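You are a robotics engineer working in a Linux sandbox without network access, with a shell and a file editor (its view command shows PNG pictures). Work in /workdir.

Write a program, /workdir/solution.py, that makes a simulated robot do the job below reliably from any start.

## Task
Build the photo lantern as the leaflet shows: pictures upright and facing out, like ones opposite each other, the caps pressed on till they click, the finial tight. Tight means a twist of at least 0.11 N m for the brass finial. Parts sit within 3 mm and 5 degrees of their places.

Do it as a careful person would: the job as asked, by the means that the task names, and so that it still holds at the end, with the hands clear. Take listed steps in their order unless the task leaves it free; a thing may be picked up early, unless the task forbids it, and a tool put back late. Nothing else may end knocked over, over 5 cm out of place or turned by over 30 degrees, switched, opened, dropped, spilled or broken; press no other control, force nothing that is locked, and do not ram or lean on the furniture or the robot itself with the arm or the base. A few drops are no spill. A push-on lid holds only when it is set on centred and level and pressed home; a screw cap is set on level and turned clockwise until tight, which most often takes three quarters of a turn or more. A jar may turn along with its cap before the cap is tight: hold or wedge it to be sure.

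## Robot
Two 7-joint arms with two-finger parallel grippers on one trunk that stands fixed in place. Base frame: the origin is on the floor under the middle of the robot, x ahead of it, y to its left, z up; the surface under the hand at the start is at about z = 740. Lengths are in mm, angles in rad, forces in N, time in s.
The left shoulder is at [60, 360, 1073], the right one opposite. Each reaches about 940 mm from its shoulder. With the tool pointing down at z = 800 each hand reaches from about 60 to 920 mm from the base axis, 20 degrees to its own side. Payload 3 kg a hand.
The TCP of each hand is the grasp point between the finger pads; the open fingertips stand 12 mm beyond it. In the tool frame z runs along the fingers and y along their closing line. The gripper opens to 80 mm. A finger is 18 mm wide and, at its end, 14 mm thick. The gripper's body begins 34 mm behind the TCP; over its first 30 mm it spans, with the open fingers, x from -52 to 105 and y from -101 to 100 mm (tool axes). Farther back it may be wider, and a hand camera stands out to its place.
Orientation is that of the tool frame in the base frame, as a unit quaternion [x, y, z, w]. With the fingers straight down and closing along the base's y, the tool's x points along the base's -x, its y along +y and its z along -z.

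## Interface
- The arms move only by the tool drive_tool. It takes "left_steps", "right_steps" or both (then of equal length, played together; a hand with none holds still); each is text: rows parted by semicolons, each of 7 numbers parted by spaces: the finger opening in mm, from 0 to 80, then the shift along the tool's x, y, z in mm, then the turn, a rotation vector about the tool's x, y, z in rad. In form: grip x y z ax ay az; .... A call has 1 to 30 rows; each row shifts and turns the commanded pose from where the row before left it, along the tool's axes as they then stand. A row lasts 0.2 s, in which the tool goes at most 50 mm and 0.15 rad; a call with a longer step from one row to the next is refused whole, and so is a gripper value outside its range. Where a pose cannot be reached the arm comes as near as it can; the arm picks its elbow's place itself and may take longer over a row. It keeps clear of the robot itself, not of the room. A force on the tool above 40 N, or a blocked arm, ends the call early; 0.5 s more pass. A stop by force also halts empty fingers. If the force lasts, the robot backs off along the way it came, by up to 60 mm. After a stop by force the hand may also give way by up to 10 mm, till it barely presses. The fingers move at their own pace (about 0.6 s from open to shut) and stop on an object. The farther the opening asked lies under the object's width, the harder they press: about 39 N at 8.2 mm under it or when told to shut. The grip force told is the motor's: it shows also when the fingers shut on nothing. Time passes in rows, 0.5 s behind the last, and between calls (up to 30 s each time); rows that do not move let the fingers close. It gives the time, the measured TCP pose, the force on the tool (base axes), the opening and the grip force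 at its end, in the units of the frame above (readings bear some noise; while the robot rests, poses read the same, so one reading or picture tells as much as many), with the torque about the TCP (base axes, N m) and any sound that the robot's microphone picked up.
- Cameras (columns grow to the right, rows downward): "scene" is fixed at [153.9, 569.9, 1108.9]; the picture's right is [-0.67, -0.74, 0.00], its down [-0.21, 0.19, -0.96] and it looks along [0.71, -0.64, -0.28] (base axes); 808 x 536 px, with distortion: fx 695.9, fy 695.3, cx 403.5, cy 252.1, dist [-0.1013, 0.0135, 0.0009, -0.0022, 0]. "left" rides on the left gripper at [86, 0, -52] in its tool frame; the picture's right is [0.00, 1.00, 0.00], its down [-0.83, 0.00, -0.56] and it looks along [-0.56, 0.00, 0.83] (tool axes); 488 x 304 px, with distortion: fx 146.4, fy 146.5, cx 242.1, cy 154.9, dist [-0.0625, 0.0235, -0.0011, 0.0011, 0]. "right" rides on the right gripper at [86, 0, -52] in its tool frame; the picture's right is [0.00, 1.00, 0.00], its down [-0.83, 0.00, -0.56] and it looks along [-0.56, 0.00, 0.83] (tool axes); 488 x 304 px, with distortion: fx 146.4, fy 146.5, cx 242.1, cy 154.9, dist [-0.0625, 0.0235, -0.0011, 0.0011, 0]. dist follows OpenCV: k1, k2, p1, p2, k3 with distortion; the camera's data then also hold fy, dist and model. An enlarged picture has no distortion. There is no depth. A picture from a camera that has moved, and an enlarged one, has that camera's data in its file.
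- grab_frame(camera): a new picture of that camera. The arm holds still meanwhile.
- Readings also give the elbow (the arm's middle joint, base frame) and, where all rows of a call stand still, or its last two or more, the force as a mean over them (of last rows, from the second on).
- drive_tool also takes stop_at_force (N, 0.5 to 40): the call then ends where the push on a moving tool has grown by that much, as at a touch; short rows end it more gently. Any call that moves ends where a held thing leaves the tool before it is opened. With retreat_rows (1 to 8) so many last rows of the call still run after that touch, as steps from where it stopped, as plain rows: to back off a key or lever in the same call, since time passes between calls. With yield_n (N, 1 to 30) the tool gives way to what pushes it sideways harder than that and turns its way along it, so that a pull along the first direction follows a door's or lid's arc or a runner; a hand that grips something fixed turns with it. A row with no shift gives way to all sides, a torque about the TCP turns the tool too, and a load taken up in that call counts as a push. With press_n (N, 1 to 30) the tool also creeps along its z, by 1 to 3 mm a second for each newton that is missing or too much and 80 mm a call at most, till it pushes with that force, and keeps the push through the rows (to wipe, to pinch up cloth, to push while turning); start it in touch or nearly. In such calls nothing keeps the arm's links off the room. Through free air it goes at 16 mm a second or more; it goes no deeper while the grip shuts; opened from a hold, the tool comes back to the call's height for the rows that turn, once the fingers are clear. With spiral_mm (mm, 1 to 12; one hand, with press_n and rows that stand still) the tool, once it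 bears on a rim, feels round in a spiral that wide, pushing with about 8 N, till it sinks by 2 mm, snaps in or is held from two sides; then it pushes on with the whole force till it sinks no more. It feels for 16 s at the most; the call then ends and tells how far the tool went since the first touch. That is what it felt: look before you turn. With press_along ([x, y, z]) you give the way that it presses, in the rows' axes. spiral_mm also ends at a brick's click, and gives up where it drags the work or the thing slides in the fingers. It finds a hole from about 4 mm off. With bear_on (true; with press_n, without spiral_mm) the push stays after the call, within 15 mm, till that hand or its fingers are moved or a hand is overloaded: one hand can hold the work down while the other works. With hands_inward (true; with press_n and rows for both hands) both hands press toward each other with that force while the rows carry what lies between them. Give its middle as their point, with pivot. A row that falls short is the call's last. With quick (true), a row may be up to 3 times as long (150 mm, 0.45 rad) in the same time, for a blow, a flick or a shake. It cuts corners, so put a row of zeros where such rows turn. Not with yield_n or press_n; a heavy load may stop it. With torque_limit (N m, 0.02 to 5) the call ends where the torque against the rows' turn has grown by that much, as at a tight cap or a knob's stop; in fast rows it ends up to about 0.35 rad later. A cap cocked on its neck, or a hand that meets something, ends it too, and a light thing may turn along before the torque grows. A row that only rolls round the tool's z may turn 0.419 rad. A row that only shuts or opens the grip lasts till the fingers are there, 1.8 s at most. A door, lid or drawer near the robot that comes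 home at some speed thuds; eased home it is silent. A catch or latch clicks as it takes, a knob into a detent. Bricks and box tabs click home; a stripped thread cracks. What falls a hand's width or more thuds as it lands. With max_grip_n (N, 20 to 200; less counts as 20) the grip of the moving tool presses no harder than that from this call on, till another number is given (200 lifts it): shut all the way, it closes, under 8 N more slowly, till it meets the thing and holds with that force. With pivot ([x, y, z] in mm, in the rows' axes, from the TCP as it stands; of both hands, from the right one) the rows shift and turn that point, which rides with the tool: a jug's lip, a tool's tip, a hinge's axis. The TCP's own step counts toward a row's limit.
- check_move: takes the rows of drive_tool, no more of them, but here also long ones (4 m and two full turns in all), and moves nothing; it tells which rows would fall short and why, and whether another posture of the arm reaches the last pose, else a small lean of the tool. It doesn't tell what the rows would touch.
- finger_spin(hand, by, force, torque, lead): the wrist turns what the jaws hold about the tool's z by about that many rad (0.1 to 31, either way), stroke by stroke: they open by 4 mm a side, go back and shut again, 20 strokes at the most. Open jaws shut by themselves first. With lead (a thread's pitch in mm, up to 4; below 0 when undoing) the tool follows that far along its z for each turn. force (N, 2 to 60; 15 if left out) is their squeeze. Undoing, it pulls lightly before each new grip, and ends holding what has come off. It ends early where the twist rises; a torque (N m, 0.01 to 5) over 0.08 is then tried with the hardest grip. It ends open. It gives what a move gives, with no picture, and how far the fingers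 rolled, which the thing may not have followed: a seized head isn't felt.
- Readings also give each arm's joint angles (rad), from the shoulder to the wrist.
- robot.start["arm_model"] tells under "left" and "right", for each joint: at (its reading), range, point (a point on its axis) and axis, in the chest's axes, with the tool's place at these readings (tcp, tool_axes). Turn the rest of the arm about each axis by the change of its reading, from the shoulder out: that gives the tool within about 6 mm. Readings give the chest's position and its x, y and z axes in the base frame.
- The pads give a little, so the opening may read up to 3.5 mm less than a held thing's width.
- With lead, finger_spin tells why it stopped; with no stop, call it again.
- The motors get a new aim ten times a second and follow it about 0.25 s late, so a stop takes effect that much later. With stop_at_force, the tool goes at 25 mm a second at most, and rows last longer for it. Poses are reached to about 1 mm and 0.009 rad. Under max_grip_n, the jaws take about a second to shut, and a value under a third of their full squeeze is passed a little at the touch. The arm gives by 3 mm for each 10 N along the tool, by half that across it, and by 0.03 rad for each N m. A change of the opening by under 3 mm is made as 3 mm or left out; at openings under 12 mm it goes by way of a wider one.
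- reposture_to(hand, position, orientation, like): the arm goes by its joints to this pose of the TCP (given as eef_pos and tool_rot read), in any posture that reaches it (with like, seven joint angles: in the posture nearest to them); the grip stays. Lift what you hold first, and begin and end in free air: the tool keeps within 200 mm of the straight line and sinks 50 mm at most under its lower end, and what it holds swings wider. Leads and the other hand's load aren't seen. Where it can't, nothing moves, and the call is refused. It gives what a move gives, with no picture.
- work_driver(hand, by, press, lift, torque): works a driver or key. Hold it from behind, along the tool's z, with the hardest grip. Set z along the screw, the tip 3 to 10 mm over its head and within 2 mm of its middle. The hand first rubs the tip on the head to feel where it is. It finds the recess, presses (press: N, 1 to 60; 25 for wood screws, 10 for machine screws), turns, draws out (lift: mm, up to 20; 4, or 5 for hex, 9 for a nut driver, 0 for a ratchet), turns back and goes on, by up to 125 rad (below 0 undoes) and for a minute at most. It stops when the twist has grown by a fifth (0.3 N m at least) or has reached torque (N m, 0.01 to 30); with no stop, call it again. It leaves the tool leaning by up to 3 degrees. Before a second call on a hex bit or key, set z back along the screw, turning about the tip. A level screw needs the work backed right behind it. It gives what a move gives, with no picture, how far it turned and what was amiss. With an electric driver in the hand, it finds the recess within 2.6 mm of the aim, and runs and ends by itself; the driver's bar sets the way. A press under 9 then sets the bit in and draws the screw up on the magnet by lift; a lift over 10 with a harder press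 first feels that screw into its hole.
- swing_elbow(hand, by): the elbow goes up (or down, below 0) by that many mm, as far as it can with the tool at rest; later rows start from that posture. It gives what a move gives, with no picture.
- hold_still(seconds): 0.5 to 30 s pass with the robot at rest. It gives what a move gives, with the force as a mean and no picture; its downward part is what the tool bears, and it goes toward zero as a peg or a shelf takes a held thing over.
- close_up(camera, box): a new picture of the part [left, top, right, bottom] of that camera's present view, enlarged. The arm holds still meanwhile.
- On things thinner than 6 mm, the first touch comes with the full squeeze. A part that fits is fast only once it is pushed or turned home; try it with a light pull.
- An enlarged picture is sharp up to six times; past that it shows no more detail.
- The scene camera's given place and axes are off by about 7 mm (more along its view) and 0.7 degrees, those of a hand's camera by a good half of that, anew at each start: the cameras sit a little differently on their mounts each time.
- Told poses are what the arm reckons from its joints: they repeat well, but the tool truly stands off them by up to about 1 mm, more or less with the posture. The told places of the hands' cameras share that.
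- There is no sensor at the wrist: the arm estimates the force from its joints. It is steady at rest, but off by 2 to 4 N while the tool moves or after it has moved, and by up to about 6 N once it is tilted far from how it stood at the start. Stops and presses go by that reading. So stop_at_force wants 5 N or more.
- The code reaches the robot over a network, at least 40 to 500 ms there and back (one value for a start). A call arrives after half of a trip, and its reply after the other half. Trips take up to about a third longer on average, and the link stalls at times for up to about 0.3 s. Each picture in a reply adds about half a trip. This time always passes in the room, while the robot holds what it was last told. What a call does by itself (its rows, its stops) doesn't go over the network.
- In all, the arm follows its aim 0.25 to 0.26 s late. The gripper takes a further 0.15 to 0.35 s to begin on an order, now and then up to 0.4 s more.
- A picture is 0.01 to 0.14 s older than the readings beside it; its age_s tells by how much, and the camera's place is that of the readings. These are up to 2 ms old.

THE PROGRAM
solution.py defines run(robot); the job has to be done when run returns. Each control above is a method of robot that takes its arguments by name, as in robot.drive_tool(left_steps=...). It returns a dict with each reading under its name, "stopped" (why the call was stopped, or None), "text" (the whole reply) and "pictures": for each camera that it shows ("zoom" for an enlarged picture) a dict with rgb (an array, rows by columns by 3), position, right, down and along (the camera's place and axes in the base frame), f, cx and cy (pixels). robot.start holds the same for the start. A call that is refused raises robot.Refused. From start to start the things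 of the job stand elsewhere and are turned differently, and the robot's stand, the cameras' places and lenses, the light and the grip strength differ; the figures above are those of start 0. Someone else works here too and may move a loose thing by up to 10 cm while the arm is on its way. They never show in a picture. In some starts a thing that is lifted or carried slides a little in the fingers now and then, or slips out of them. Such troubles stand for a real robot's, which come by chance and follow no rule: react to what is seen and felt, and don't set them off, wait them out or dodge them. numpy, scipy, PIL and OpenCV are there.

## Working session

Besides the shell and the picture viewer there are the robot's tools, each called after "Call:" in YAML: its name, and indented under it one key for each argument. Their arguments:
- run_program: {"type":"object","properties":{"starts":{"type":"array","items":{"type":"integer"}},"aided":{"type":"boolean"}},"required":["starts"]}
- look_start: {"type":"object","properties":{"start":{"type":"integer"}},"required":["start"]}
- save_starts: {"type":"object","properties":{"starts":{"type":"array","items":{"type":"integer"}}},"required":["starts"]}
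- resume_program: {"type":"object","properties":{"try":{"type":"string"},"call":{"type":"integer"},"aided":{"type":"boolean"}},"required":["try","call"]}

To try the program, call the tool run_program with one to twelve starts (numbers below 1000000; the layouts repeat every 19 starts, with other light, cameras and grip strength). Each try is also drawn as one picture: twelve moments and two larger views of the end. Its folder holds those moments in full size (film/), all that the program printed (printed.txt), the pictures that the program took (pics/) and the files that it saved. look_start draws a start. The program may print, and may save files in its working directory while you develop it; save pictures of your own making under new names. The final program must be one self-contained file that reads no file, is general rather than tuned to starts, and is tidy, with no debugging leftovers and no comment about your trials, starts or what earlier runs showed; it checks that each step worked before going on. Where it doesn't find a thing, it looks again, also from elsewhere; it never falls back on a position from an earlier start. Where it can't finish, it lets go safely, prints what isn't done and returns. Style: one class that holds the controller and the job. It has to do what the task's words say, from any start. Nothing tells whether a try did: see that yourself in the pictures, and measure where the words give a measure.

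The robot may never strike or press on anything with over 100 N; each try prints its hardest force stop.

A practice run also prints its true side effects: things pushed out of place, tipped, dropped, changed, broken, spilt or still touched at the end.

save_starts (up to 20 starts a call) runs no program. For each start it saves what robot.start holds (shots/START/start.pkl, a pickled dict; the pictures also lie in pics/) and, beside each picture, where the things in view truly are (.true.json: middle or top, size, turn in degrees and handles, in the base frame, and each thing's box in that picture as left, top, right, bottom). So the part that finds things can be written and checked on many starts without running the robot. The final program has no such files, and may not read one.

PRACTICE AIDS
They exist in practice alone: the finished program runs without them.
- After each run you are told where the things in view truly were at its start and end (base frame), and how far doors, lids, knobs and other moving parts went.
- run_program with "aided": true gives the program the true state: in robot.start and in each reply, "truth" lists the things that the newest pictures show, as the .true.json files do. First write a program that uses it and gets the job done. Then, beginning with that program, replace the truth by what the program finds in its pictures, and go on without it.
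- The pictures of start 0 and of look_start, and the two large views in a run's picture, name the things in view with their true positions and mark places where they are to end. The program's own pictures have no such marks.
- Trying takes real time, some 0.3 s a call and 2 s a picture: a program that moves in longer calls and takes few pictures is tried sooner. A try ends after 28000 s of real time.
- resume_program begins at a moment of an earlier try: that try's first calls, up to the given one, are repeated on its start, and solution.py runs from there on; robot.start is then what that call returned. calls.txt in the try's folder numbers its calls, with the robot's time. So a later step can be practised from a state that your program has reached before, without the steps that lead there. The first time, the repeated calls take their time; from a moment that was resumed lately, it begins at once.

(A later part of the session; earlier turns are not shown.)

Call:
run_program:
  starts: [140,141,142,143,144,145,146,147,148,149,150,151]

```text
start 140: the program ran to its end; ended at 1794 s after 1121 calls; force stops 0; side effects: none; picture: runs/046_start140/film.png
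truly, at the start (base frame, mm): lantern base middle [757.0, 31.0, 804.0], turned -109.0 degrees; battery tea light middle [637.0, 172.0, 760.0], turned 172.0 degrees; diffuser tube middle [626.0, 250.0, 775.0], turned -159.0 degrees; top frame middle [676.0, -264.0, 752.0], turned -92.0 degrees; lantern roof middle [734.0, -139.0, 766.0], turned -59.0 degrees; corner post middle [843.0, -149.0, 798.0], turned -93.0 degrees; dog picture pane middle [749.0, 326.0, 791.0], turned -80.0 degrees; corner post middle [840.0, -205.0, 798.0], turned -93.0 degrees; hills picture pane middle [770.0, 216.0, 791.0], turned -80.0 degrees; corner post middle [838.0, -261.0, 798.0], turned -93.0 degrees; dog picture pane middle [858.0, 232.0, 791.0], turned -80.0 degrees; corner post middle [835.0, -317.0, 798.0], turned -93.0 degrees; hills picture pane middle [838.0, 343.0, 791.0], turned -80.0 degrees; push cap middle [643.0, 106.0, 747.0], turned -171.0 degrees; push cap middle [602.0, 57.0, 747.0], turned 172.0 degrees; push cap middle [624.0, -15.0, 747.0], turned -172.0 degrees
truly, at the end (base frame, mm): lantern base middle [757.0, 44.0, 804.0], turned -103.0 degrees; battery tea light middle [756.0, 44.0, 784.0], turned -80.0 degrees; diffuser tube middle [757.0, 43.0, 799.0], turned 173.0 degrees; top frame middle [676.0, -264.0, 752.0], turned -92.0 degrees; lantern roof middle [664.0, -134.0, 766.0], turned -60.0 degrees; corner post middle [810.0, 78.0, 805.0], turned -106.0 degrees; dog picture pane middle [800.0, 35.0, 807.0], turned 77.0 degrees; corner post middle [723.0, 98.0, 805.0], turned 168.0 degrees; hills picture pane middle [767.0, 88.0, 807.0], turned 168.0 degrees; corner post middle [790.0, -9.0, 805.0], turned -101.0 degrees; dog picture pane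 middle [713.0, 55.0, 807.0], turned -103.0 degrees; corner post middle [703.0, 10.0, 805.0], turned -12.0 degrees; hills picture pane middle [747.0, 0.0, 807.0], turned -13.0 degrees; push cap middle [643.0, 106.0, 747.0], turned -171.0 degrees; push cap middle [602.0, 57.0, 747.0], turned 172.0 degrees; push cap middle [624.0, -15.0, 747.0], turned -172.0 degrees
The lantern is built.

start 141: the program ran to its end; ended at 1739 s after 1511 calls; force stops 0; side effects: none; picture: runs/046_start141/film.png
truly, at the start (base frame, mm): lantern base middle [753.0, 25.0, 804.0], turned -61.0 degrees; battery tea light middle [618.0, 186.0, 760.0], turned 171.0 degrees; diffuser tube middle [669.0, 280.0, 775.0], turned 166.0 degrees; top frame middle [685.0, -318.0, 752.0], turned -81.0 degrees; lantern roof middle [778.0, -160.0, 766.0], turned -92.0 degrees; corner post middle [908.0, -116.0, 798.0], turned -93.0 degrees; dog picture pane middle [747.0, 306.0, 791.0], turned -89.0 degrees; corner post middle [905.0, -172.0, 798.0], turned -93.0 degrees; hills picture pane middle [749.0, 194.0, 791.0], turned -89.0 degrees; corner post middle [902.0, -228.0, 798.0], turned -93.0 degrees; dog picture pane middle [839.0, 195.0, 791.0], turned -89.0 degrees; corner post middle [899.0, -284.0, 798.0], turned -93.0 degrees; hills picture pane middle [837.0, 307.0, 791.0], turned -89.0 degrees; push cap middle [615.0, 116.0, 747.0], turned 177.0 degrees; push cap middle [625.0, 45.0, 747.0], turned 152.0 degrees; push cap middle [600.0, -17.0, 747.0], turned -160.0 degrees
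truly, at the end (base frame, mm): lantern base middle [742.0, -26.0, 804.0], turned -66.0 degrees; battery tea light middle [743.0, -25.0, 784.0], turned -180.0 degrees; diffuser tube middle [743.0, -25.0, 799.0], turned 129.0 degrees; top frame middle [685.0, -318.0, 752.0], turned -81.0 degrees; lantern roof middle [778.0, -160.0, 766.0], turned -92.0 degrees; corner post middle [720.0, -85.0, 805.0], turned -69.0 degrees; dog picture pane middle [783.0, -6.0, 807.0], turned 115.0 degrees; corner post middle [765.0, 34.0, 805.0], turned -68.0 degrees; hills picture pane middle [724.0, 16.0, 807.0], turned -156.0 degrees; corner post middle [802.0, -48.0, 805.0], turned -63.0 degrees; dog picture pane middle [702.0, -44.0, 807.0], turned -66.0 degrees; corner post middle [683.0, -2.0, 805.0], turned -65.0 degrees; hills picture pane middle [762.0, -67.0, 807.0], turned 24.0 degrees; push cap middle [615.0, 116.0, 747.0], turned 177.0 degrees; push cap middle [625.0, 45.0, 747.0], turned 152.0 degrees; push cap middle [600.0, -17.0, 747.0], turned -160.0 degrees
The lantern is built.

start 142: the program ran to its end; ended at 1794 s after 1425 calls; force stops 0; side effects: none; picture: runs/046_start142/film.png
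truly, at the start (base frame, mm): lantern base middle [714.0, 14.0, 804.0], turned -75.0 degrees; battery tea light middle [700.0, 131.0, 760.0], turned 168.0 degrees; diffuser tube middle [676.0, 290.0, 775.0], turned 159.0 degrees; top frame middle [714.0, -313.0, 752.0], turned -77.0 degrees; lantern roof middle [723.0, -135.0, 766.0], turned -106.0 degrees; corner post middle [860.0, -112.0, 798.0], turned -90.0 degrees; dog picture pane middle [764.0, 341.0, 791.0], turned -93.0 degrees; corner post middle [860.0, -168.0, 798.0], turned -90.0 degrees; hills picture pane middle [757.0, 229.0, 791.0], turned -93.0 degrees; corner post middle [860.0, -224.0, 798.0], turned -90.0 degrees; dog picture pane middle [847.0, 224.0, 791.0], turned -93.0 degrees; corner post middle [860.0, -280.0, 798.0], turned -90.0 degrees; hills picture pane middle [853.0, 336.0, 791.0], turned -93.0 degrees; push cap middle [599.0, 117.0, 747.0], turned 158.0 degrees; push cap middle [594.0, 26.0, 747.0], turned -172.0 degrees; push cap middle [594.0, 80.0, 747.0], turned -168.0 degrees
truly, at the end (base frame, mm): lantern base middle [714.0, 14.0, 804.0], turned -75.0 degrees; battery tea light middle [715.0, 13.0, 784.0], turned -177.0 degrees; diffuser tube middle [715.0, 13.0, 799.0], turned 115.0 degrees; top frame middle [714.0, -313.0, 752.0], turned -77.0 degrees; lantern roof middle [723.0, -135.0, 766.0], turned -106.0 degrees; corner post middle [683.0, -42.0, 805.0], turned -76.0 degrees; dog picture pane middle [757.0, 24.0, 807.0], turned -75.0 degrees; corner post middle [659.0, 46.0, 805.0], turned -75.0 degrees; hills picture pane middle [726.0, -31.0, 807.0], turned 15.0 degrees; corner post middle [769.0, -18.0, 805.0], turned -75.0 degrees; dog picture pane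 middle [671.0, 1.0, 807.0], turned -75.0 degrees; corner post middle [956.0, -277.0, 749.0], turned 8.0 degrees; hills picture pane middle [703.0, 57.0, 807.0], turned -165.0 degrees; push cap middle [599.0, 117.0, 747.0], turned 158.0 degrees; push cap middle [594.0, 26.0, 747.0], turned -172.0 degrees; push cap middle [594.0, 80.0, 747.0], turned -168.0 degrees
gave up post
The lantern is built.

start 143: the program ran to its end; ended at 1322 s after 1182 calls; force stops 0; side effects: none; picture: runs/046_start143/film.png
truly, at the start (base frame, mm): lantern base middle [710.0, 24.0, 804.0], turned -75.0 degrees; battery tea light middle [631.0, 158.0, 760.0], turned 150.0 degrees; diffuser tube middle [647.0, 237.0, 775.0], turned 152.0 degrees; top frame middle [664.0, -265.0, 752.0], turned -72.0 degrees; lantern roof middle [707.0, -122.0, 766.0], turned -82.0 degrees; corner post middle [848.0, -137.0, 798.0], turned -97.0 degrees; dog picture pane middle [739.0, 309.0, 791.0], turned -90.0 degrees; corner post middle [841.0, -192.0, 798.0], turned -97.0 degrees; hills picture pane middle [740.0, 197.0, 791.0], turned -90.0 degrees; corner post middle [835.0, -248.0, 798.0], turned -97.0 degrees; dog picture pane middle [830.0, 198.0, 791.0], turned -90.0 degrees; corner post middle [828.0, -304.0, 798.0], turned -97.0 degrees; hills picture pane middle [829.0, 310.0, 791.0], turned -90.0 degrees; push cap middle [588.0, 96.0, 747.0], turned 179.0 degrees; push cap middle [596.0, 63.0, 747.0], turned 163.0 degrees; push cap middle [584.0, -5.0, 747.0], turned -158.0 degrees
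truly, at the end (base frame, mm): lantern base middle [710.0, 24.0, 804.0], turned -75.0 degrees; battery tea light middle [710.0, 24.0, 784.0], turned 135.0 degrees; diffuser tube middle [710.0, 24.0, 799.0], turned -37.0 degrees; top frame middle [664.0, -265.0, 752.0], turned -72.0 degrees; lantern roof middle [707.0, -122.0, 766.0], turned -82.0 degrees; corner post middle [678.0, -31.0, 805.0], turned -75.0 degrees; dog picture pane middle [753.0, 37.0, 807.0], turned 105.0 degrees; corner post middle [764.0, -8.0, 805.0], turned -75.0 degrees; hills picture pane middle [698.0, 68.0, 807.0], turned -165.0 degrees; corner post middle [741.0, 79.0, 805.0], turned -165.0 degrees; dog picture pane middle [666.0, 13.0, 807.0], turned -75.0 degrees; corner post middle [655.0, 56.0, 805.0], turned -77.0 degrees; hills picture pane middle [722.0, -20.0, 807.0], turned 15.0 degrees; push cap middle [588.0, 96.0, 747.0], turned 179.0 degrees; push cap middle [596.0, 63.0, 747.0], turned 163.0 degrees; push cap middle [584.0, -5.0, 747.0], turned -158.0 degrees
The lantern is built.

start 144: the program ran to its end; ended at 77 s after 93 calls; force stops 0; side effects: none; picture: runs/046_start144/film.png
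truly, at the start (base frame, mm): lantern base middle [720.0, 21.0, 804.0], turned -108.0 degrees; battery tea light middle [676.0, 150.0, 760.0], turned -154.0 degrees; diffuser tube middle [615.0, 251.0, 775.0], turned -164.0 degrees; top frame middle [690.0, -321.0, 752.0], turned -63.0 degrees; lantern roof middle [723.0, -132.0, 766.0], turned -85.0 degrees; corner post middle [863.0, -152.0, 798.0], turned -101.0 degrees; dog picture pane middle [764.0, 296.0, 791.0], turned -92.0 degrees; corner post middle [853.0, -207.0, 798.0], turned -101.0 degrees; hills picture pane middle [760.0, 184.0, 791.0], turned -92.0 degrees; corner post middle [842.0, -262.0, 798.0], turned -101.0 degrees; dog picture pane middle [850.0, 181.0, 791.0], turned -92.0 degrees; corner post middle [831.0, -317.0, 798.0], turned -101.0 degrees; hills picture pane middle [854.0, 293.0, 791.0], turned -92.0 degrees; push cap middle [615.0, 79.0, 747.0], turned -174.0 degrees; push cap middle [586.0, 30.0, 747.0], turned 167.0 degrees; push cap middle [599.0, -8.0, 747.0], turned -175.0 degrees
truly, at the end (base frame, mm): lantern base middle [720.0, 21.0, 804.0], turned -108.0 degrees; battery tea light middle [676.0, 150.0, 760.0], turned -154.0 degrees; diffuser tube middle [615.0, 251.0, 775.0], turned -164.0 degrees; top frame middle [690.0, -321.0, 752.0], turned -63.0 degrees; lantern roof middle [723.0, -132.0, 766.0], turned -85.0 degrees; corner post middle [863.0, -152.0, 798.0], turned -101.0 degrees; dog picture pane middle [764.0, 296.0, 791.0], turned -92.0 degrees; corner post middle [853.0, -207.0, 798.0], turned -101.0 degrees; hills picture pane middle [760.0, 184.0, 791.0], turned -92.0 degrees; corner post middle [842.0, -262.0, 798.0], turned -101.0 degrees;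 dog picture pane middle [850.0, 181.0, 791.0], turned -92.0 degrees; corner post middle [831.0, -317.0, 798.0], turned -101.0 degrees; hills picture pane middle [854.0, 293.0, 791.0], turned -92.0 degrees; push cap middle [615.0, 79.0, 747.0], turned -174.0 degrees; push cap middle [586.0, 30.0, 747.0], turned 167.0 degrees; push cap middle [599.0, -8.0, 747.0], turned -175.0 degrees
gave up light
Not built in: 1 tube, 4 post, 2 dog, 2 hills.

start 145: the program ran to its end; ended at 1514 s after 1185 calls; force stops 0; side effects: none; picture: runs/046_start145/film.png
truly, at the start (base frame, mm): lantern base middle [762.0, 5.0, 804.0], turned -74.0 degrees; battery tea light middle [648.0, 155.0, 760.0], turned -162.0 degrees; diffuser tube middle [649.0, 264.0, 775.0], turned 175.0 degrees; top frame middle [692.0, -301.0, 752.0], turned -89.0 degrees; lantern roof middle [741.0, -159.0, 766.0], turned -86.0 degrees; corner post middle [838.0, -151.0, 798.0], turned -93.0 degrees; dog picture pane middle [733.0, 291.0, 791.0], turned -82.0 degrees; corner post middle [836.0, -206.0, 798.0], turned -93.0 degrees; hills picture pane middle [748.0, 180.0, 791.0], turned -82.0 degrees; corner post middle [833.0, -262.0, 798.0], turned -93.0 degrees; dog picture pane middle [837.0, 191.0, 791.0], turned -82.0 degrees; corner post middle [830.0, -318.0, 798.0], turned -93.0 degrees; hills picture pane middle [822.0, 302.0, 791.0], turned -82.0 degrees; push cap middle [581.0, 91.0, 747.0], turned 175.0 degrees; push cap middle [618.0, 72.0, 747.0], turned 161.0 degrees; push cap middle [624.0, -13.0, 747.0], turned -147.0 degrees
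truly, at the end (base frame, mm): lantern base middle [721.0, 38.0, 804.0], turned -76.0 degrees; battery tea light middle [721.0, 38.0, 784.0], turned -162.0 degrees; diffuser tube middle [722.0, 37.0, 799.0], turned 130.0 degrees; top frame middle [692.0, -301.0, 752.0], turned -89.0 degrees; lantern roof middle [737.0, -160.0, 766.0], turned -86.0 degrees; corner post middle [753.0, 93.0, 805.0], turned -78.0 degrees; dog picture pane middle [765.0, 50.0, 807.0], turned 104.0 degrees; corner post middle [667.0, 71.0, 805.0], turned -165.0 degrees; hills picture pane middle [733.0, -5.0, 807.0], turned 14.0 degrees; corner post middle [689.0, -16.0, 805.0], turned -76.0 degrees; dog picture pane middle [678.0, 27.0, 807.0], turned -76.0 degrees; corner post middle [775.0, 6.0, 805.0], turned 15.0 degrees; hills picture pane middle [710.0, 83.0, 807.0], turned -165.0 degrees; push cap middle [581.0, 91.0, 747.0], turned 175.0 degrees; push cap middle [618.0, 72.0, 747.0], turned 161.0 degrees; push cap middle [624.0, -13.0, 747.0], turned -147.0 degrees
The lantern is built.

start 146: the program ran to its end; ended at 1769 s after 1234 calls; force stops 0; side effects: none; picture: runs/046_start146/film.png
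truly, at the start (base frame, mm): lantern base middle [708.0, 31.0, 804.0], turned -92.0 degrees; battery tea light middle [609.0, 181.0, 760.0], turned 166.0 degrees; diffuser tube middle [655.0, 266.0, 775.0], turned 161.0 degrees; top frame middle [717.0, -324.0, 752.0], turned -63.0 degrees; lantern roof middle [718.0, -104.0, 766.0], turned -76.0 degrees; corner post middle [846.0, -90.0, 798.0], turned -89.0 degrees; dog picture pane middle [743.0, 301.0, 791.0], turned -88.0 degrees; corner post middle [847.0, -146.0, 798.0], turned -89.0 degrees; hills picture pane middle [746.0, 189.0, 791.0], turned -88.0 degrees; corner post middle [848.0, -202.0, 798.0], turned -89.0 degrees; dog picture pane middle [836.0, 191.0, 791.0], turned -88.0 degrees; corner post middle [848.0, -258.0, 798.0], turned -89.0 degrees; hills picture pane middle [833.0, 303.0, 791.0], turned -88.0 degrees; push cap middle [670.0, 194.0, 747.0], turned 150.0 degrees; push cap middle [597.0, 100.0, 747.0], turned 141.0 degrees; push cap middle [583.0, 33.0, 747.0], turned 167.0 degrees
truly, at the end (base frame, mm): lantern base middle [676.0, 33.0, 804.0], turned -101.0 degrees; battery tea light middle [677.0, 33.0, 784.0], turned 140.0 degrees; diffuser tube middle [678.0, 33.0, 799.0], turned 60.0 degrees; top frame middle [717.0, -324.0, 752.0], turned -63.0 degrees; lantern roof middle [718.0, -104.0, 766.0], turned -76.0 degrees; corner post middle [730.0, 69.0, 805.0], turned -102.0 degrees; dog picture pane middle [721.0, 25.0, 807.0], turned -101.0 degrees; corner post middle [624.0, -3.0, 805.0], turned -7.0 degrees; hills picture pane middle [687.0, 77.0, 807.0], turned 169.0 degrees; corner post middle [712.0, -20.0, 805.0], turned -10.0 degrees; dog picture pane middle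 [633.0, 43.0, 807.0], turned -102.0 degrees; corner post middle [641.0, 86.0, 805.0], turned -12.0 degrees; hills picture pane middle [845.0, 80.0, 741.0], turned -135.0 degrees; push cap middle [670.0, 194.0, 747.0], turned 150.0 degrees; push cap middle [597.0, 100.0, 747.0], turned 141.0 degrees; push cap middle [583.0, 33.0, 747.0], turned 167.0 degrees
gave up hills
The lantern is built.

start 147: the program ran to its end; ended at 1373 s after 1248 calls; force stops 0; side effects: none; picture: runs/046_start147/film.png
truly, at the start (base frame, mm): lantern base middle [737.0, 7.0, 804.0], turned -88.0 degrees; battery tea light middle [648.0, 144.0, 760.0], turned -170.0 degrees; diffuser tube middle [607.0, 237.0, 775.0], turned -166.0 degrees; top frame middle [725.0, -311.0, 752.0], turned -62.0 degrees; lantern roof middle [777.0, -163.0, 766.0], turned -97.0 degrees; corner post middle [866.0, -10.0, 798.0], turned -83.0 degrees; dog picture pane middle [727.0, 260.0, 791.0], turned -90.0 degrees; corner post middle [873.0, -65.0, 798.0], turned -83.0 degrees; hills picture pane middle [728.0, 148.0, 791.0], turned -90.0 degrees; corner post middle [879.0, -121.0, 798.0], turned -83.0 degrees; dog picture pane middle [818.0, 148.0, 791.0], turned -90.0 degrees; corner post middle [886.0, -177.0, 798.0], turned -83.0 degrees; hills picture pane middle [817.0, 260.0, 791.0], turned -90.0 degrees; push cap middle [574.0, -1.0, 747.0], turned 171.0 degrees; push cap middle [629.0, 36.0, 747.0], turned 161.0 degrees; push cap middle [626.0, 82.0, 747.0], turned -151.0 degrees
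truly, at the end (base frame, mm): lantern base middle [709.0, -21.0, 804.0], turned -92.0 degrees; battery tea light middle [709.0, -21.0, 784.0], turned 112.0 degrees; diffuser tube middle [710.0, -20.0, 799.0], turned 177.0 degrees; top frame middle [725.0, -311.0, 752.0], turned -62.0 degrees; lantern roof middle [777.0, -163.0, 766.0], turned -97.0 degrees; corner post middle [756.0, 22.0, 805.0], turned -96.0 degrees; dog picture pane middle [753.0, -22.0, 807.0], turned 87.0 degrees; corner post middle [916.0, 73.0, 749.0], turned -103.0 degrees; hills picture pane middle [707.0, -66.0, 807.0], turned -3.0 degrees; corner post middle [663.0, -63.0, 805.0], turned -3.0 degrees; dog picture pane middle [665.0, -18.0, 807.0], turned -94.0 degrees; corner post middle [752.0, -68.0, 805.0], turned 0.0 degrees; hills picture pane middle [822.0, 65.0, 764.0], turned 151.0 degrees; push cap middle [574.0, -1.0, 747.0], turned 171.0 degrees; push cap middle [629.0, 36.0, 747.0], turned 161.0 degrees; push cap middle [626.0, 82.0, 747.0], turned -151.0 degrees
gave up post
gave up hills
The lantern is built.

start 148: the program ran to its end; ended at 1809 s after 1218 calls; force stops 0; side effects: none; picture: runs/046_start148/film.png
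truly, at the start (base frame, mm): lantern base middle [766.0, 2.0, 804.0], turned -86.0 degrees; battery tea light middle [707.0, 170.0, 760.0], turned -144.0 degrees; diffuser tube middle [682.0, 282.0, 775.0], turned 175.0 degrees; top frame middle [676.0, -261.0, 752.0], turned -112.0 degrees; lantern roof middle [740.0, -128.0, 766.0], turned -90.0 degrees; corner post middle [859.0, -155.0, 798.0], turned -99.0 degrees; dog picture pane middle [810.0, 262.0, 791.0], turned -97.0 degrees; corner post middle [851.0, -211.0, 798.0], turned -99.0 degrees; hills picture pane middle [797.0, 151.0, 791.0], turned -97.0 degrees; corner post middle [842.0, -266.0, 798.0], turned -99.0 degrees; dog picture pane middle [887.0, 140.0, 791.0], turned -97.0 degrees; corner post middle [834.0, -321.0, 798.0], turned -99.0 degrees; hills picture pane middle [900.0, 252.0, 791.0], turned -97.0 degrees; push cap middle [701.0, 107.0, 747.0], turned 145.0 degrees; push cap middle [651.0, 82.0, 747.0], turned 164.0 degrees; push cap middle [656.0, -5.0, 747.0], turned 153.0 degrees
truly, at the end (base frame, mm): lantern base middle [766.0, 2.0, 804.0], turned -86.0 degrees; battery tea light middle [767.0, 2.0, 784.0], turned -111.0 degrees; diffuser tube middle [767.0, 2.0, 799.0], turned -136.0 degrees; top frame middle [766.0, 2.0, 855.0], turned -86.0 degrees; lantern roof middle [766.0, 2.0, 878.0], turned -175.0 degrees; corner post middle [808.0, 50.0, 805.0], turned -87.0 degrees; dog picture pane middle [811.0, 5.0, 807.0], turned 94.0 degrees; corner post middle [815.0, -40.0, 805.0], turned -85.0 degrees; hills picture pane middle [763.0, 47.0, 807.0], turned -176.0 degrees; corner post middle [718.0, 44.0, 805.0], turned 4.0 degrees; dog picture pane middle [721.0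, -2.0, 807.0], turned -86.0 degrees; corner post middle [724.0, -46.0, 805.0], turned -86.0 degrees; hills picture pane middle [770.0, -44.0, 807.0], turned 4.0 degrees; push cap middle [808.0, 50.0, 867.0], turned -136.0 degrees; push cap middle [718.0, 44.0, 867.0], turned -161.0 degrees; push cap middle [814.0, -40.0, 867.0], turned 126.0 degrees
The lantern is built.

start 149: the program ran to its end; ended at 1727 s after 1224 calls; force stops 0; side effects: none; picture: runs/046_start149/film.png
truly, at the start (base frame, mm): lantern base middle [759.0, -2.0, 804.0], turned -94.0 degrees; battery tea light middle [626.0, 158.0, 760.0], turned 173.0 degrees; diffuser tube middle [627.0, 291.0, 775.0], turned -168.0 degrees; top frame middle [671.0, -270.0, 752.0], turned -89.0 degrees; lantern roof middle [754.0, -137.0, 766.0], turned -87.0 degrees; corner post middle [884.0, -129.0, 798.0], turned -103.0 degrees; dog picture pane middle [807.0, 310.0, 791.0], turned -119.0 degrees; corner post middle [872.0, -183.0, 798.0], turned -103.0 degrees; hills picture pane middle [752.0, 212.0, 791.0], turned -119.0 degrees; corner post middle [859.0, -238.0, 798.0], turned -103.0 degrees; dog picture pane middle [830.0, 168.0, 791.0], turned -119.0 degrees; corner post middle [846.0, -292.0, 798.0], turned -103.0 degrees; hills picture pane middle [885.0, 266.0, 791.0], turned -119.0 degrees; push cap middle [661.0, 10.0, 747.0], turned 167.0 degrees; push cap middle [603.0, 43.0, 747.0], turned -175.0 degrees; push cap middle [643.0, 89.0, 747.0], turned 168.0 degrees
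truly, at the end (base frame, mm): lantern base middle [759.0, -2.0, 804.0], turned -94.0 degrees; battery tea light middle [760.0, -2.0, 784.0], turned -146.0 degrees; diffuser tube middle [760.0, -3.0, 799.0], turned -128.0 degrees; top frame middle [759.0, -2.0, 855.0], turned -5.0 degrees; lantern roof middle [758.0, -2.0, 878.0], turned -94.0 degrees; corner post middle [807.0, 39.0, 805.0], turned -94.0 degrees; dog picture pane middle [714.0, 1.0, 807.0], turned -94.0 degrees; corner post middle [800.0, -51.0, 805.0], turned -4.0 degrees; hills picture pane middle [756.0, -47.0, 807.0], turned -4.0 degrees; corner post middle [711.0, -44.0, 805.0], turned -5.0 degrees; dog picture pane middle [803.0, -5.0, 807.0], turned 86.0 degrees; corner post middle [717.0, 45.0, 805.0], turned -93.0 degrees; hills picture pane middle [762.0, 42.0, 807.0], turned 176.0 degrees; push cap middle [807.0, 39.0, 867.0], turned 164.0 degrees; push cap middle [711.0, -44.0, 867.0], turned -178.0 degrees; push cap middle [717.0, 46.0, 867.0], turned -149.0 degrees
The lantern is built.

start 150: the program ran to its end; ended at 1941 s after 1455 calls; force stops 0; side effects: none; picture: runs/046_start150/film.png
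truly, at the start (base frame, mm): lantern base middle [709.0, 45.0, 804.0], turned -96.0 degrees; battery tea light middle [644.0, 169.0, 760.0], turned 169.0 degrees; diffuser tube middle [666.0, 268.0, 775.0], turned -170.0 degrees; top frame middle [701.0, -263.0, 752.0], turned -86.0 degrees; lantern roof middle [732.0, -120.0, 766.0], turned -91.0 degrees; corner post middle [839.0, -171.0, 798.0], turned -88.0 degrees; dog picture pane middle [782.0, 308.0, 791.0], turned -80.0 degrees; corner post middle [840.0, -227.0, 798.0], turned -88.0 degrees; hills picture pane middle [802.0, 198.0, 791.0], turned -80.0 degrees; corner post middle [842.0, -283.0, 798.0], turned -88.0 degrees; dog picture pane middle [891.0, 214.0, 791.0], turned -80.0 degrees; corner post middle [844.0, -339.0, 798.0], turned -88.0 degrees; hills picture pane middle [871.0, 324.0, 791.0], turned -80.0 degrees; push cap middle [723.0, 148.0, 747.0], turned -162.0 degrees; push cap middle [576.0, 73.0, 747.0], turned -174.0 degrees; push cap middle [610.0, 72.0, 747.0], turned 163.0 degrees
truly, at the end (base frame, mm): lantern base middle [702.0, 31.0, 804.0], turned -95.0 degrees; battery tea light middle [702.0, 31.0, 783.0], turned 132.0 degrees; diffuser tube middle [701.0, 30.0, 799.0], turned 171.0 degrees; top frame middle [702.0, 31.0, 855.0], turned -95.0 degrees; lantern roof middle [702.0, 31.0, 878.0], turned -96.0 degrees; corner post middle [750.0, 72.0, 805.0], turned -94.0 degrees; dog picture pane middle [747.0, 27.0, 807.0], turned 85.0 degrees; corner post middle [743.0, -17.0, 805.0], turned -5.0 degrees; hills picture pane middle [699.0, -14.0, 807.0], turned -5.0 degrees; corner post middle [661.0, 80.0, 805.0], turned -6.0 degrees; dog picture pane middle [657.0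, 34.0, 807.0], turned -95.0 degrees; corner post middle [653.0, -10.0, 805.0], turned -4.0 degrees; hills picture pane middle [706.0, 76.0, 807.0], turned 175.0 degrees; push cap middle [688.0, 29.0, 793.0], turned -118.0 degrees; push cap middle [660.0, 80.0, 867.0], turned -136.0 degrees; push cap middle [750.0, 73.0, 867.0], turned 175.0 degrees
gave up cap
The lantern is built.

start 151: the program ran to its end; ended at 3171 s after 2058 calls; force stops 0; side effects: ln finial on the floor; picture: runs/046_start151/film.png
truly, at the start (base frame, mm): lantern base middle [731.0, 38.0, 804.0], turned -87.0 degrees; battery tea light middle [635.0, 167.0, 760.0], turned -175.0 degrees; diffuser tube middle [635.0, 256.0, 775.0], turned -168.0 degrees; top frame middle [770.0, -305.0, 752.0], turned -97.0 degrees; lantern roof middle [760.0, -102.0, 766.0], turned -97.0 degrees; corner post middle [882.0, -37.0, 798.0], turned -86.0 degrees; dog picture pane middle [761.0, 327.0, 791.0], turned -103.0 degrees; corner post middle [886.0, -93.0, 798.0], turned -86.0 degrees; hills picture pane middle [735.0, 218.0, 791.0], turned -103.0 degrees; corner post middle [890.0, -148.0, 798.0], turned -86.0 degrees; dog picture pane middle [823.0, 197.0, 791.0], turned -103.0 degrees; corner post middle [894.0, -204.0, 798.0], turned -86.0 degrees; hills picture pane middle [849.0, 306.0, 791.0], turned -103.0 degrees; push cap middle [630.0, 112.0, 747.0], turned 175.0 degrees; push cap middle [636.0, 29.0, 747.0], turned -176.0 degrees; push cap middle [630.0, -113.0, 747.0], turned -168.0 degrees
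truly, at the end (base frame, mm): lantern base middle [731.0, 38.0, 804.0], turned -87.0 degrees; battery tea light middle [732.0, 37.0, 784.0], turned 143.0 degrees; diffuser tube middle [731.0, 38.0, 799.0], turned -179.0 degrees; top frame middle [732.0, 38.0, 855.0], turned -87.0 degrees; lantern roof middle [727.0, 45.0, 881.0], turned -98.0 degrees; corner post middle [774.0, 86.0, 805.0], turned -88.0 degrees; dog picture pane middle [776.0, 41.0, 807.0], turned 93.0 degrees; corner post middle [811.0, 25.0, 749.0], turned 178.0 degrees; hills picture pane middle [735.0, -8.0, 807.0], turned 3.0 degrees; corner post middle [779.0, -5.0, 805.0], turned 3.0 degrees; dog picture pane middle [686.0, 36.0, 807.0], turned -87.0 degrees; corner post middle [689.0, -10.0, 805.0], turned 3.0 degrees; hills picture pane middle [730.0, 83.0, 807.0], turned -177.0 degrees; push cap middle [684.0, 80.0, 867.0], turned 117.0 degrees; push cap middle [774.0, 86.0, 867.0], turned 112.0 degrees; push cap middle [689.0, -9.0, 867.0], turned -125.0 degrees
gave up post
gave up roof
gave up finial
The lantern is built.
```

```bash
cd /workdir/dev; cut -c1-220 /workdir/runs/046_start144/log.txt | head -50
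```

```text
#1 t1.2 l swing_to<travel<travel<get_ready<get_ready n1  p[620.4,190.1,1029.9] F[-1.1,-0.5,-1.4] Mz-0.02 w80.0/0.0 q2.15,0.39  
    aim [ 0.4  0.1 -0.1] [-3.  1.  6.] 0.29
#2 t2.6 r swing_to<travel<travel<get_ready<get_ready n1  p[619.6,-190.1,1029.7] F[0.4,-0.2,1.2] Mz-0.08 w80.0/0.0 q2.16,0.37  
    aim [-0.4 -0.1 -0.3] [ 4.  3. -2.] 0.29
#3 t4.0 l set_grip<calibrate_on_fingers<get_ready<get_ready n2 {'max_grip_n': 200} p[620.3,189.9,1030.0] F[-0.9,-0.8,-1.7] Mz0.0 w40.0/0.0 q2.16,0.38  
#7 t7.0 l set_grip<calibrate_on_fingers<get_ready<get_ready n2 {'max_grip_n': 200} p[620.3,189.9,1030.0] F[-0.9,-0.9,-1.8] Mz-0.01 w80.0/0.0 q2.16,0.38  
  fit1 calibrate_on_fingers<get_ready 1.00 l1.00/27 l1.00/27 l1.00/27 l1.00/27 mount=[ 1.95  1.56  2.08  0.36 -0.53 -2.26]
#11 t10.0 r set_grip<calibrate_on_fingers<get_ready<get_ready n2 {'max_grip_n': 200} p[619.7,-189.7,1029.7] F[0.3,-0.2,1.1] Mz-0.09 w40.0/0.0 q2.16,0.37  
#15 t13.3 r set_grip<calibrate_on_fingers<get_ready<get_ready n2 {'max_grip_n': 200} p[619.7,-189.7,1029.7] F[0.3,-0.3,1.2] Mz-0.09 w80.0/0.1 q2.16,0.37  
  fit2 calibrate_on_fingers<get_ready 0.46 r0.65/31 r0.10/31 r0.58/31 r0.50/30 mount=[ 3.48 -0.85 18.37  0.92  4.07  1.18]
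REPORT Setback: the right camera does not show the fingers. | call 18
#19 t16.0 l swing_to<travel<travel<get_ready<get_ready n1  p[620.3,189.9,1030.0] F[-1.0,-0.9,-1.8] Mz0.0 w80.0/0.0 q2.16,0.38  
    aim [ 0.3 -0.1  0. ] [-3.  1.  6.] 0.28
#20 t17.0 r swing_to<travel<travel<get_ready<get_ready n1  p[619.7,-189.7,1029.7] F[0.4,-0.3,1.1] Mz-0.08 w80.0/0.0 q2.16,0.37  
    aim [-0.3  0.3 -0.3] [4. 3. 0.] 0.28
#21 t19.0 l set_grip<calibrate_on_fingers<get_ready<get_ready n2 {'max_grip_n': 200} p[620.3,189.9,1030.0] F[-0.9,-1.0,-1.7] Mz-0.01 w40.0/0.0 q2.16,0.38  
#25 t22.0 l set_grip<calibrate_on_fingers<get_ready<get_ready n2 {'max_grip_n': 200} p[620.3,189.9,1030.0] F[-0.9,-0.9,-1.6] Mz0.0 w80.0/0.0 q2.16,0.38  
  fit3 calibrate_on_fingers<get_ready 1.00 l1.00/27 l1.00/27 l1.00/27 l1.00/26 mount=[ 1.99  1.55  2.09  0.27 -0.85 -2.12]
#29 t25.0 r set_grip<calibrate_on_fingers<get_ready<get_ready n2 {'max_grip_n': 200} p[619.7,-189.7,1029.7] F[0.4,-0.2,1.0] Mz-0.08 w40.0/0.1 q2.16,0.37  
#33 t27.8 r set_grip<calibrate_on_fingers<get_ready<get_ready n2 {'max_grip_n': 200} p[619.7,-189.7,1029.7] F[0.4,-0.3,1.1] Mz-0.08 w80.0/0.1 q2.16,0.37  
  fit4 calibrate_on_fingers<get_ready 0.40 r0.65/31 r0.10/31 r0.35/31 r0.50/30 mount=[ 3.52 -0.83 18.4   0.89  3.51  1.49]
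REPORT Setback: the right camera does not show the fingers. | call 36
#37 t30.5 l swing_to<travel<travel<get_ready<get_ready n1  p[620.3,189.9,1030.0] F[-0.9,-0.9,-1.8] Mz0.01 w80.0/0.1 q2.16,0.38  
    aim [ 0.3 -0.1  0. ] [-3.  1.  6.] 0.28
#38 t31.4 r swing_to<travel<travel<get_ready<get_ready n1  p[619.7,-189.7,1029.7] F[0.3,-0.2,1.1] Mz-0.1 w80.0/0.0 q2.16,0.37  
    aim [-0.3  0.3 -0.3] [4. 3. 0.] 0.28
#39 t33.0 l set_grip<calibrate_on_fingers<get_ready<get_ready n2 {'max_grip_n': 200} p[620.3,189.9,1030.0] F[-0.9,-0.9,-1.7] Mz-0.02 w40.0/0.1 q2.16,0.38  
#43 t36.1 l set_grip<calibrate_on_fingers<get_ready<get_ready n2 {'max_grip_n': 200} p[620.3,190.0,1030.0] F[-0.8,-0.9,-1.8] Mz-0.01 w80.0/0.1 q2.16,0.38  
  fit5 calibrate_on_fingers<get_ready 1.00 l1.00/27 l1.00/27 l1.00/27 l1.00/26 mount=[ 1.98  1.55  2.09  0.24 -0.8  -2.15]
#47 t39.1 r set_grip<calibrate_on_fingers<get_ready<get_ready n2 {'max_grip_n': 200} p[619.7,-189.7,1029.7] F[0.3,-0.4,1.0] Mz-0.08 w40.0/0.1 q2.16,0.37  
#51 t42.3 r set_grip<calibrate_on_fingers<get_ready<get_ready n2 {'max_grip_n': 200} p[619.7,-189.7,1029.7] F[0.4,-0.3,1.1] Mz-0.09 w80.0/0.0 q2.16,0.37  
  fit6 calibrate_on_fingers<get_ready 0.38 r0.65/31 r0.10/31 r0.29/31 r0.50/30 mount=[ 3.53 -0.82 18.4   0.78  3.21  1.57]
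REPORT Setback: the right camera does not show the fingers. | call 54
#55 t45.0 l swing_to<travel<travel<get_ready<get_ready n1  p[620.3,189.9,1030.0] F[-0.9,-0.9,-1.9] Mz-0.01 w80.0/0.0 q2.16,0.38  
    aim [ 0.3 -0.1  0. ] [-3.  1.  6.] 0.28
#56 t45.9 r swing_to<travel<travel<get_ready<get_ready n1  p[619.7,-189.7,1029.7] F[0.4,-0.2,1.0] Mz-0.1 w80.0/0.0 q2.16,0.37  
    aim [-0.3  0.3 -0.3] [4. 3. 0.] 0.28
#57 t47.5 l set_grip<calibrate_on_fingers<get_ready<get_ready n2 {'max_grip_n': 200} p[620.3,189.9,1030.0] F[-0.9,-0.9,-2.0] Mz0.01 w40.0/0.1 q2.16,0.38  
#61 t50.3 l set_grip<calibrate_on_fingers<get_ready<get_ready n2 {'max_grip_n': 200} p[620.3,189.9,1030.0] F[-0.9,-0.9,-1.8] Mz-0.01 w80.0/0.1 q2.16,0.38  
  fit7 calibrate_on_fingers<get_ready 1.00 l1.00/27 l1.00/27 l1.00/27 l1.00/26 mount=[ 1.98  1.55  2.09  0.24 -0.82 -2.14]
#65 t53.3 r set_grip<calibrate_on_fingers<get_ready<get_ready n2 {'max_grip_n': 200} p[619.7,-189.7,1029.7] F[0.4,-0.3,1.0] Mz-0.1 w40.0/0.0 q2.16,0.37  
#69 t56.3 r set_grip<calibrate_on_fingers<get_ready<get_ready n2 {'max_grip_n': 200} p[619.7,-189.7,1029.7] F[0.4,-0.2,1.0] Mz-0.09 w80.0/0.0 q2.16,0.37  
  fit8 calibrate_on_fingers<get_ready 0.41 r0.65/31 r0.13/31 r0.35/31 r0.50/30 mount=[ 3.53 -0.83 18.41  0.81  3.35  1.54]
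REPORT Setback: the right camera does not show the fingers. | call 72
GIVEUP light
#73 t59.0 l swing_to<travel<travel<get_ready<get_ready n1  p[620.3,189.9,1030.0] F[-0.8,-0.8,-1.9] Mz-0.02 w80.0/0.0 q2.16,0.38  
    aim [ 0.3 -0.1  0. ] [-3.  1.  6.] 0.28
#74 t59.9 r swing_to<travel<travel<get_ready<get_ready n1  p[619.7,-189.7,1029.7] F[0.3,-0.2,1.0] Mz-0.1 w80.0/0.0 q2.16,0.37  
    aim [-0.3  0.3 -0.3] [4. 3. 0.] 0.28
#75 t61.4 l set_grip<calibrate_on_fingers<get_ready<get_ready n2 {'max_grip_n': 200} p[620.3,189.9,1030.0] F[-1.0,-0.8,-1.9] Mz-0.01 w40.0/0.2 q2.16,0.38  
```

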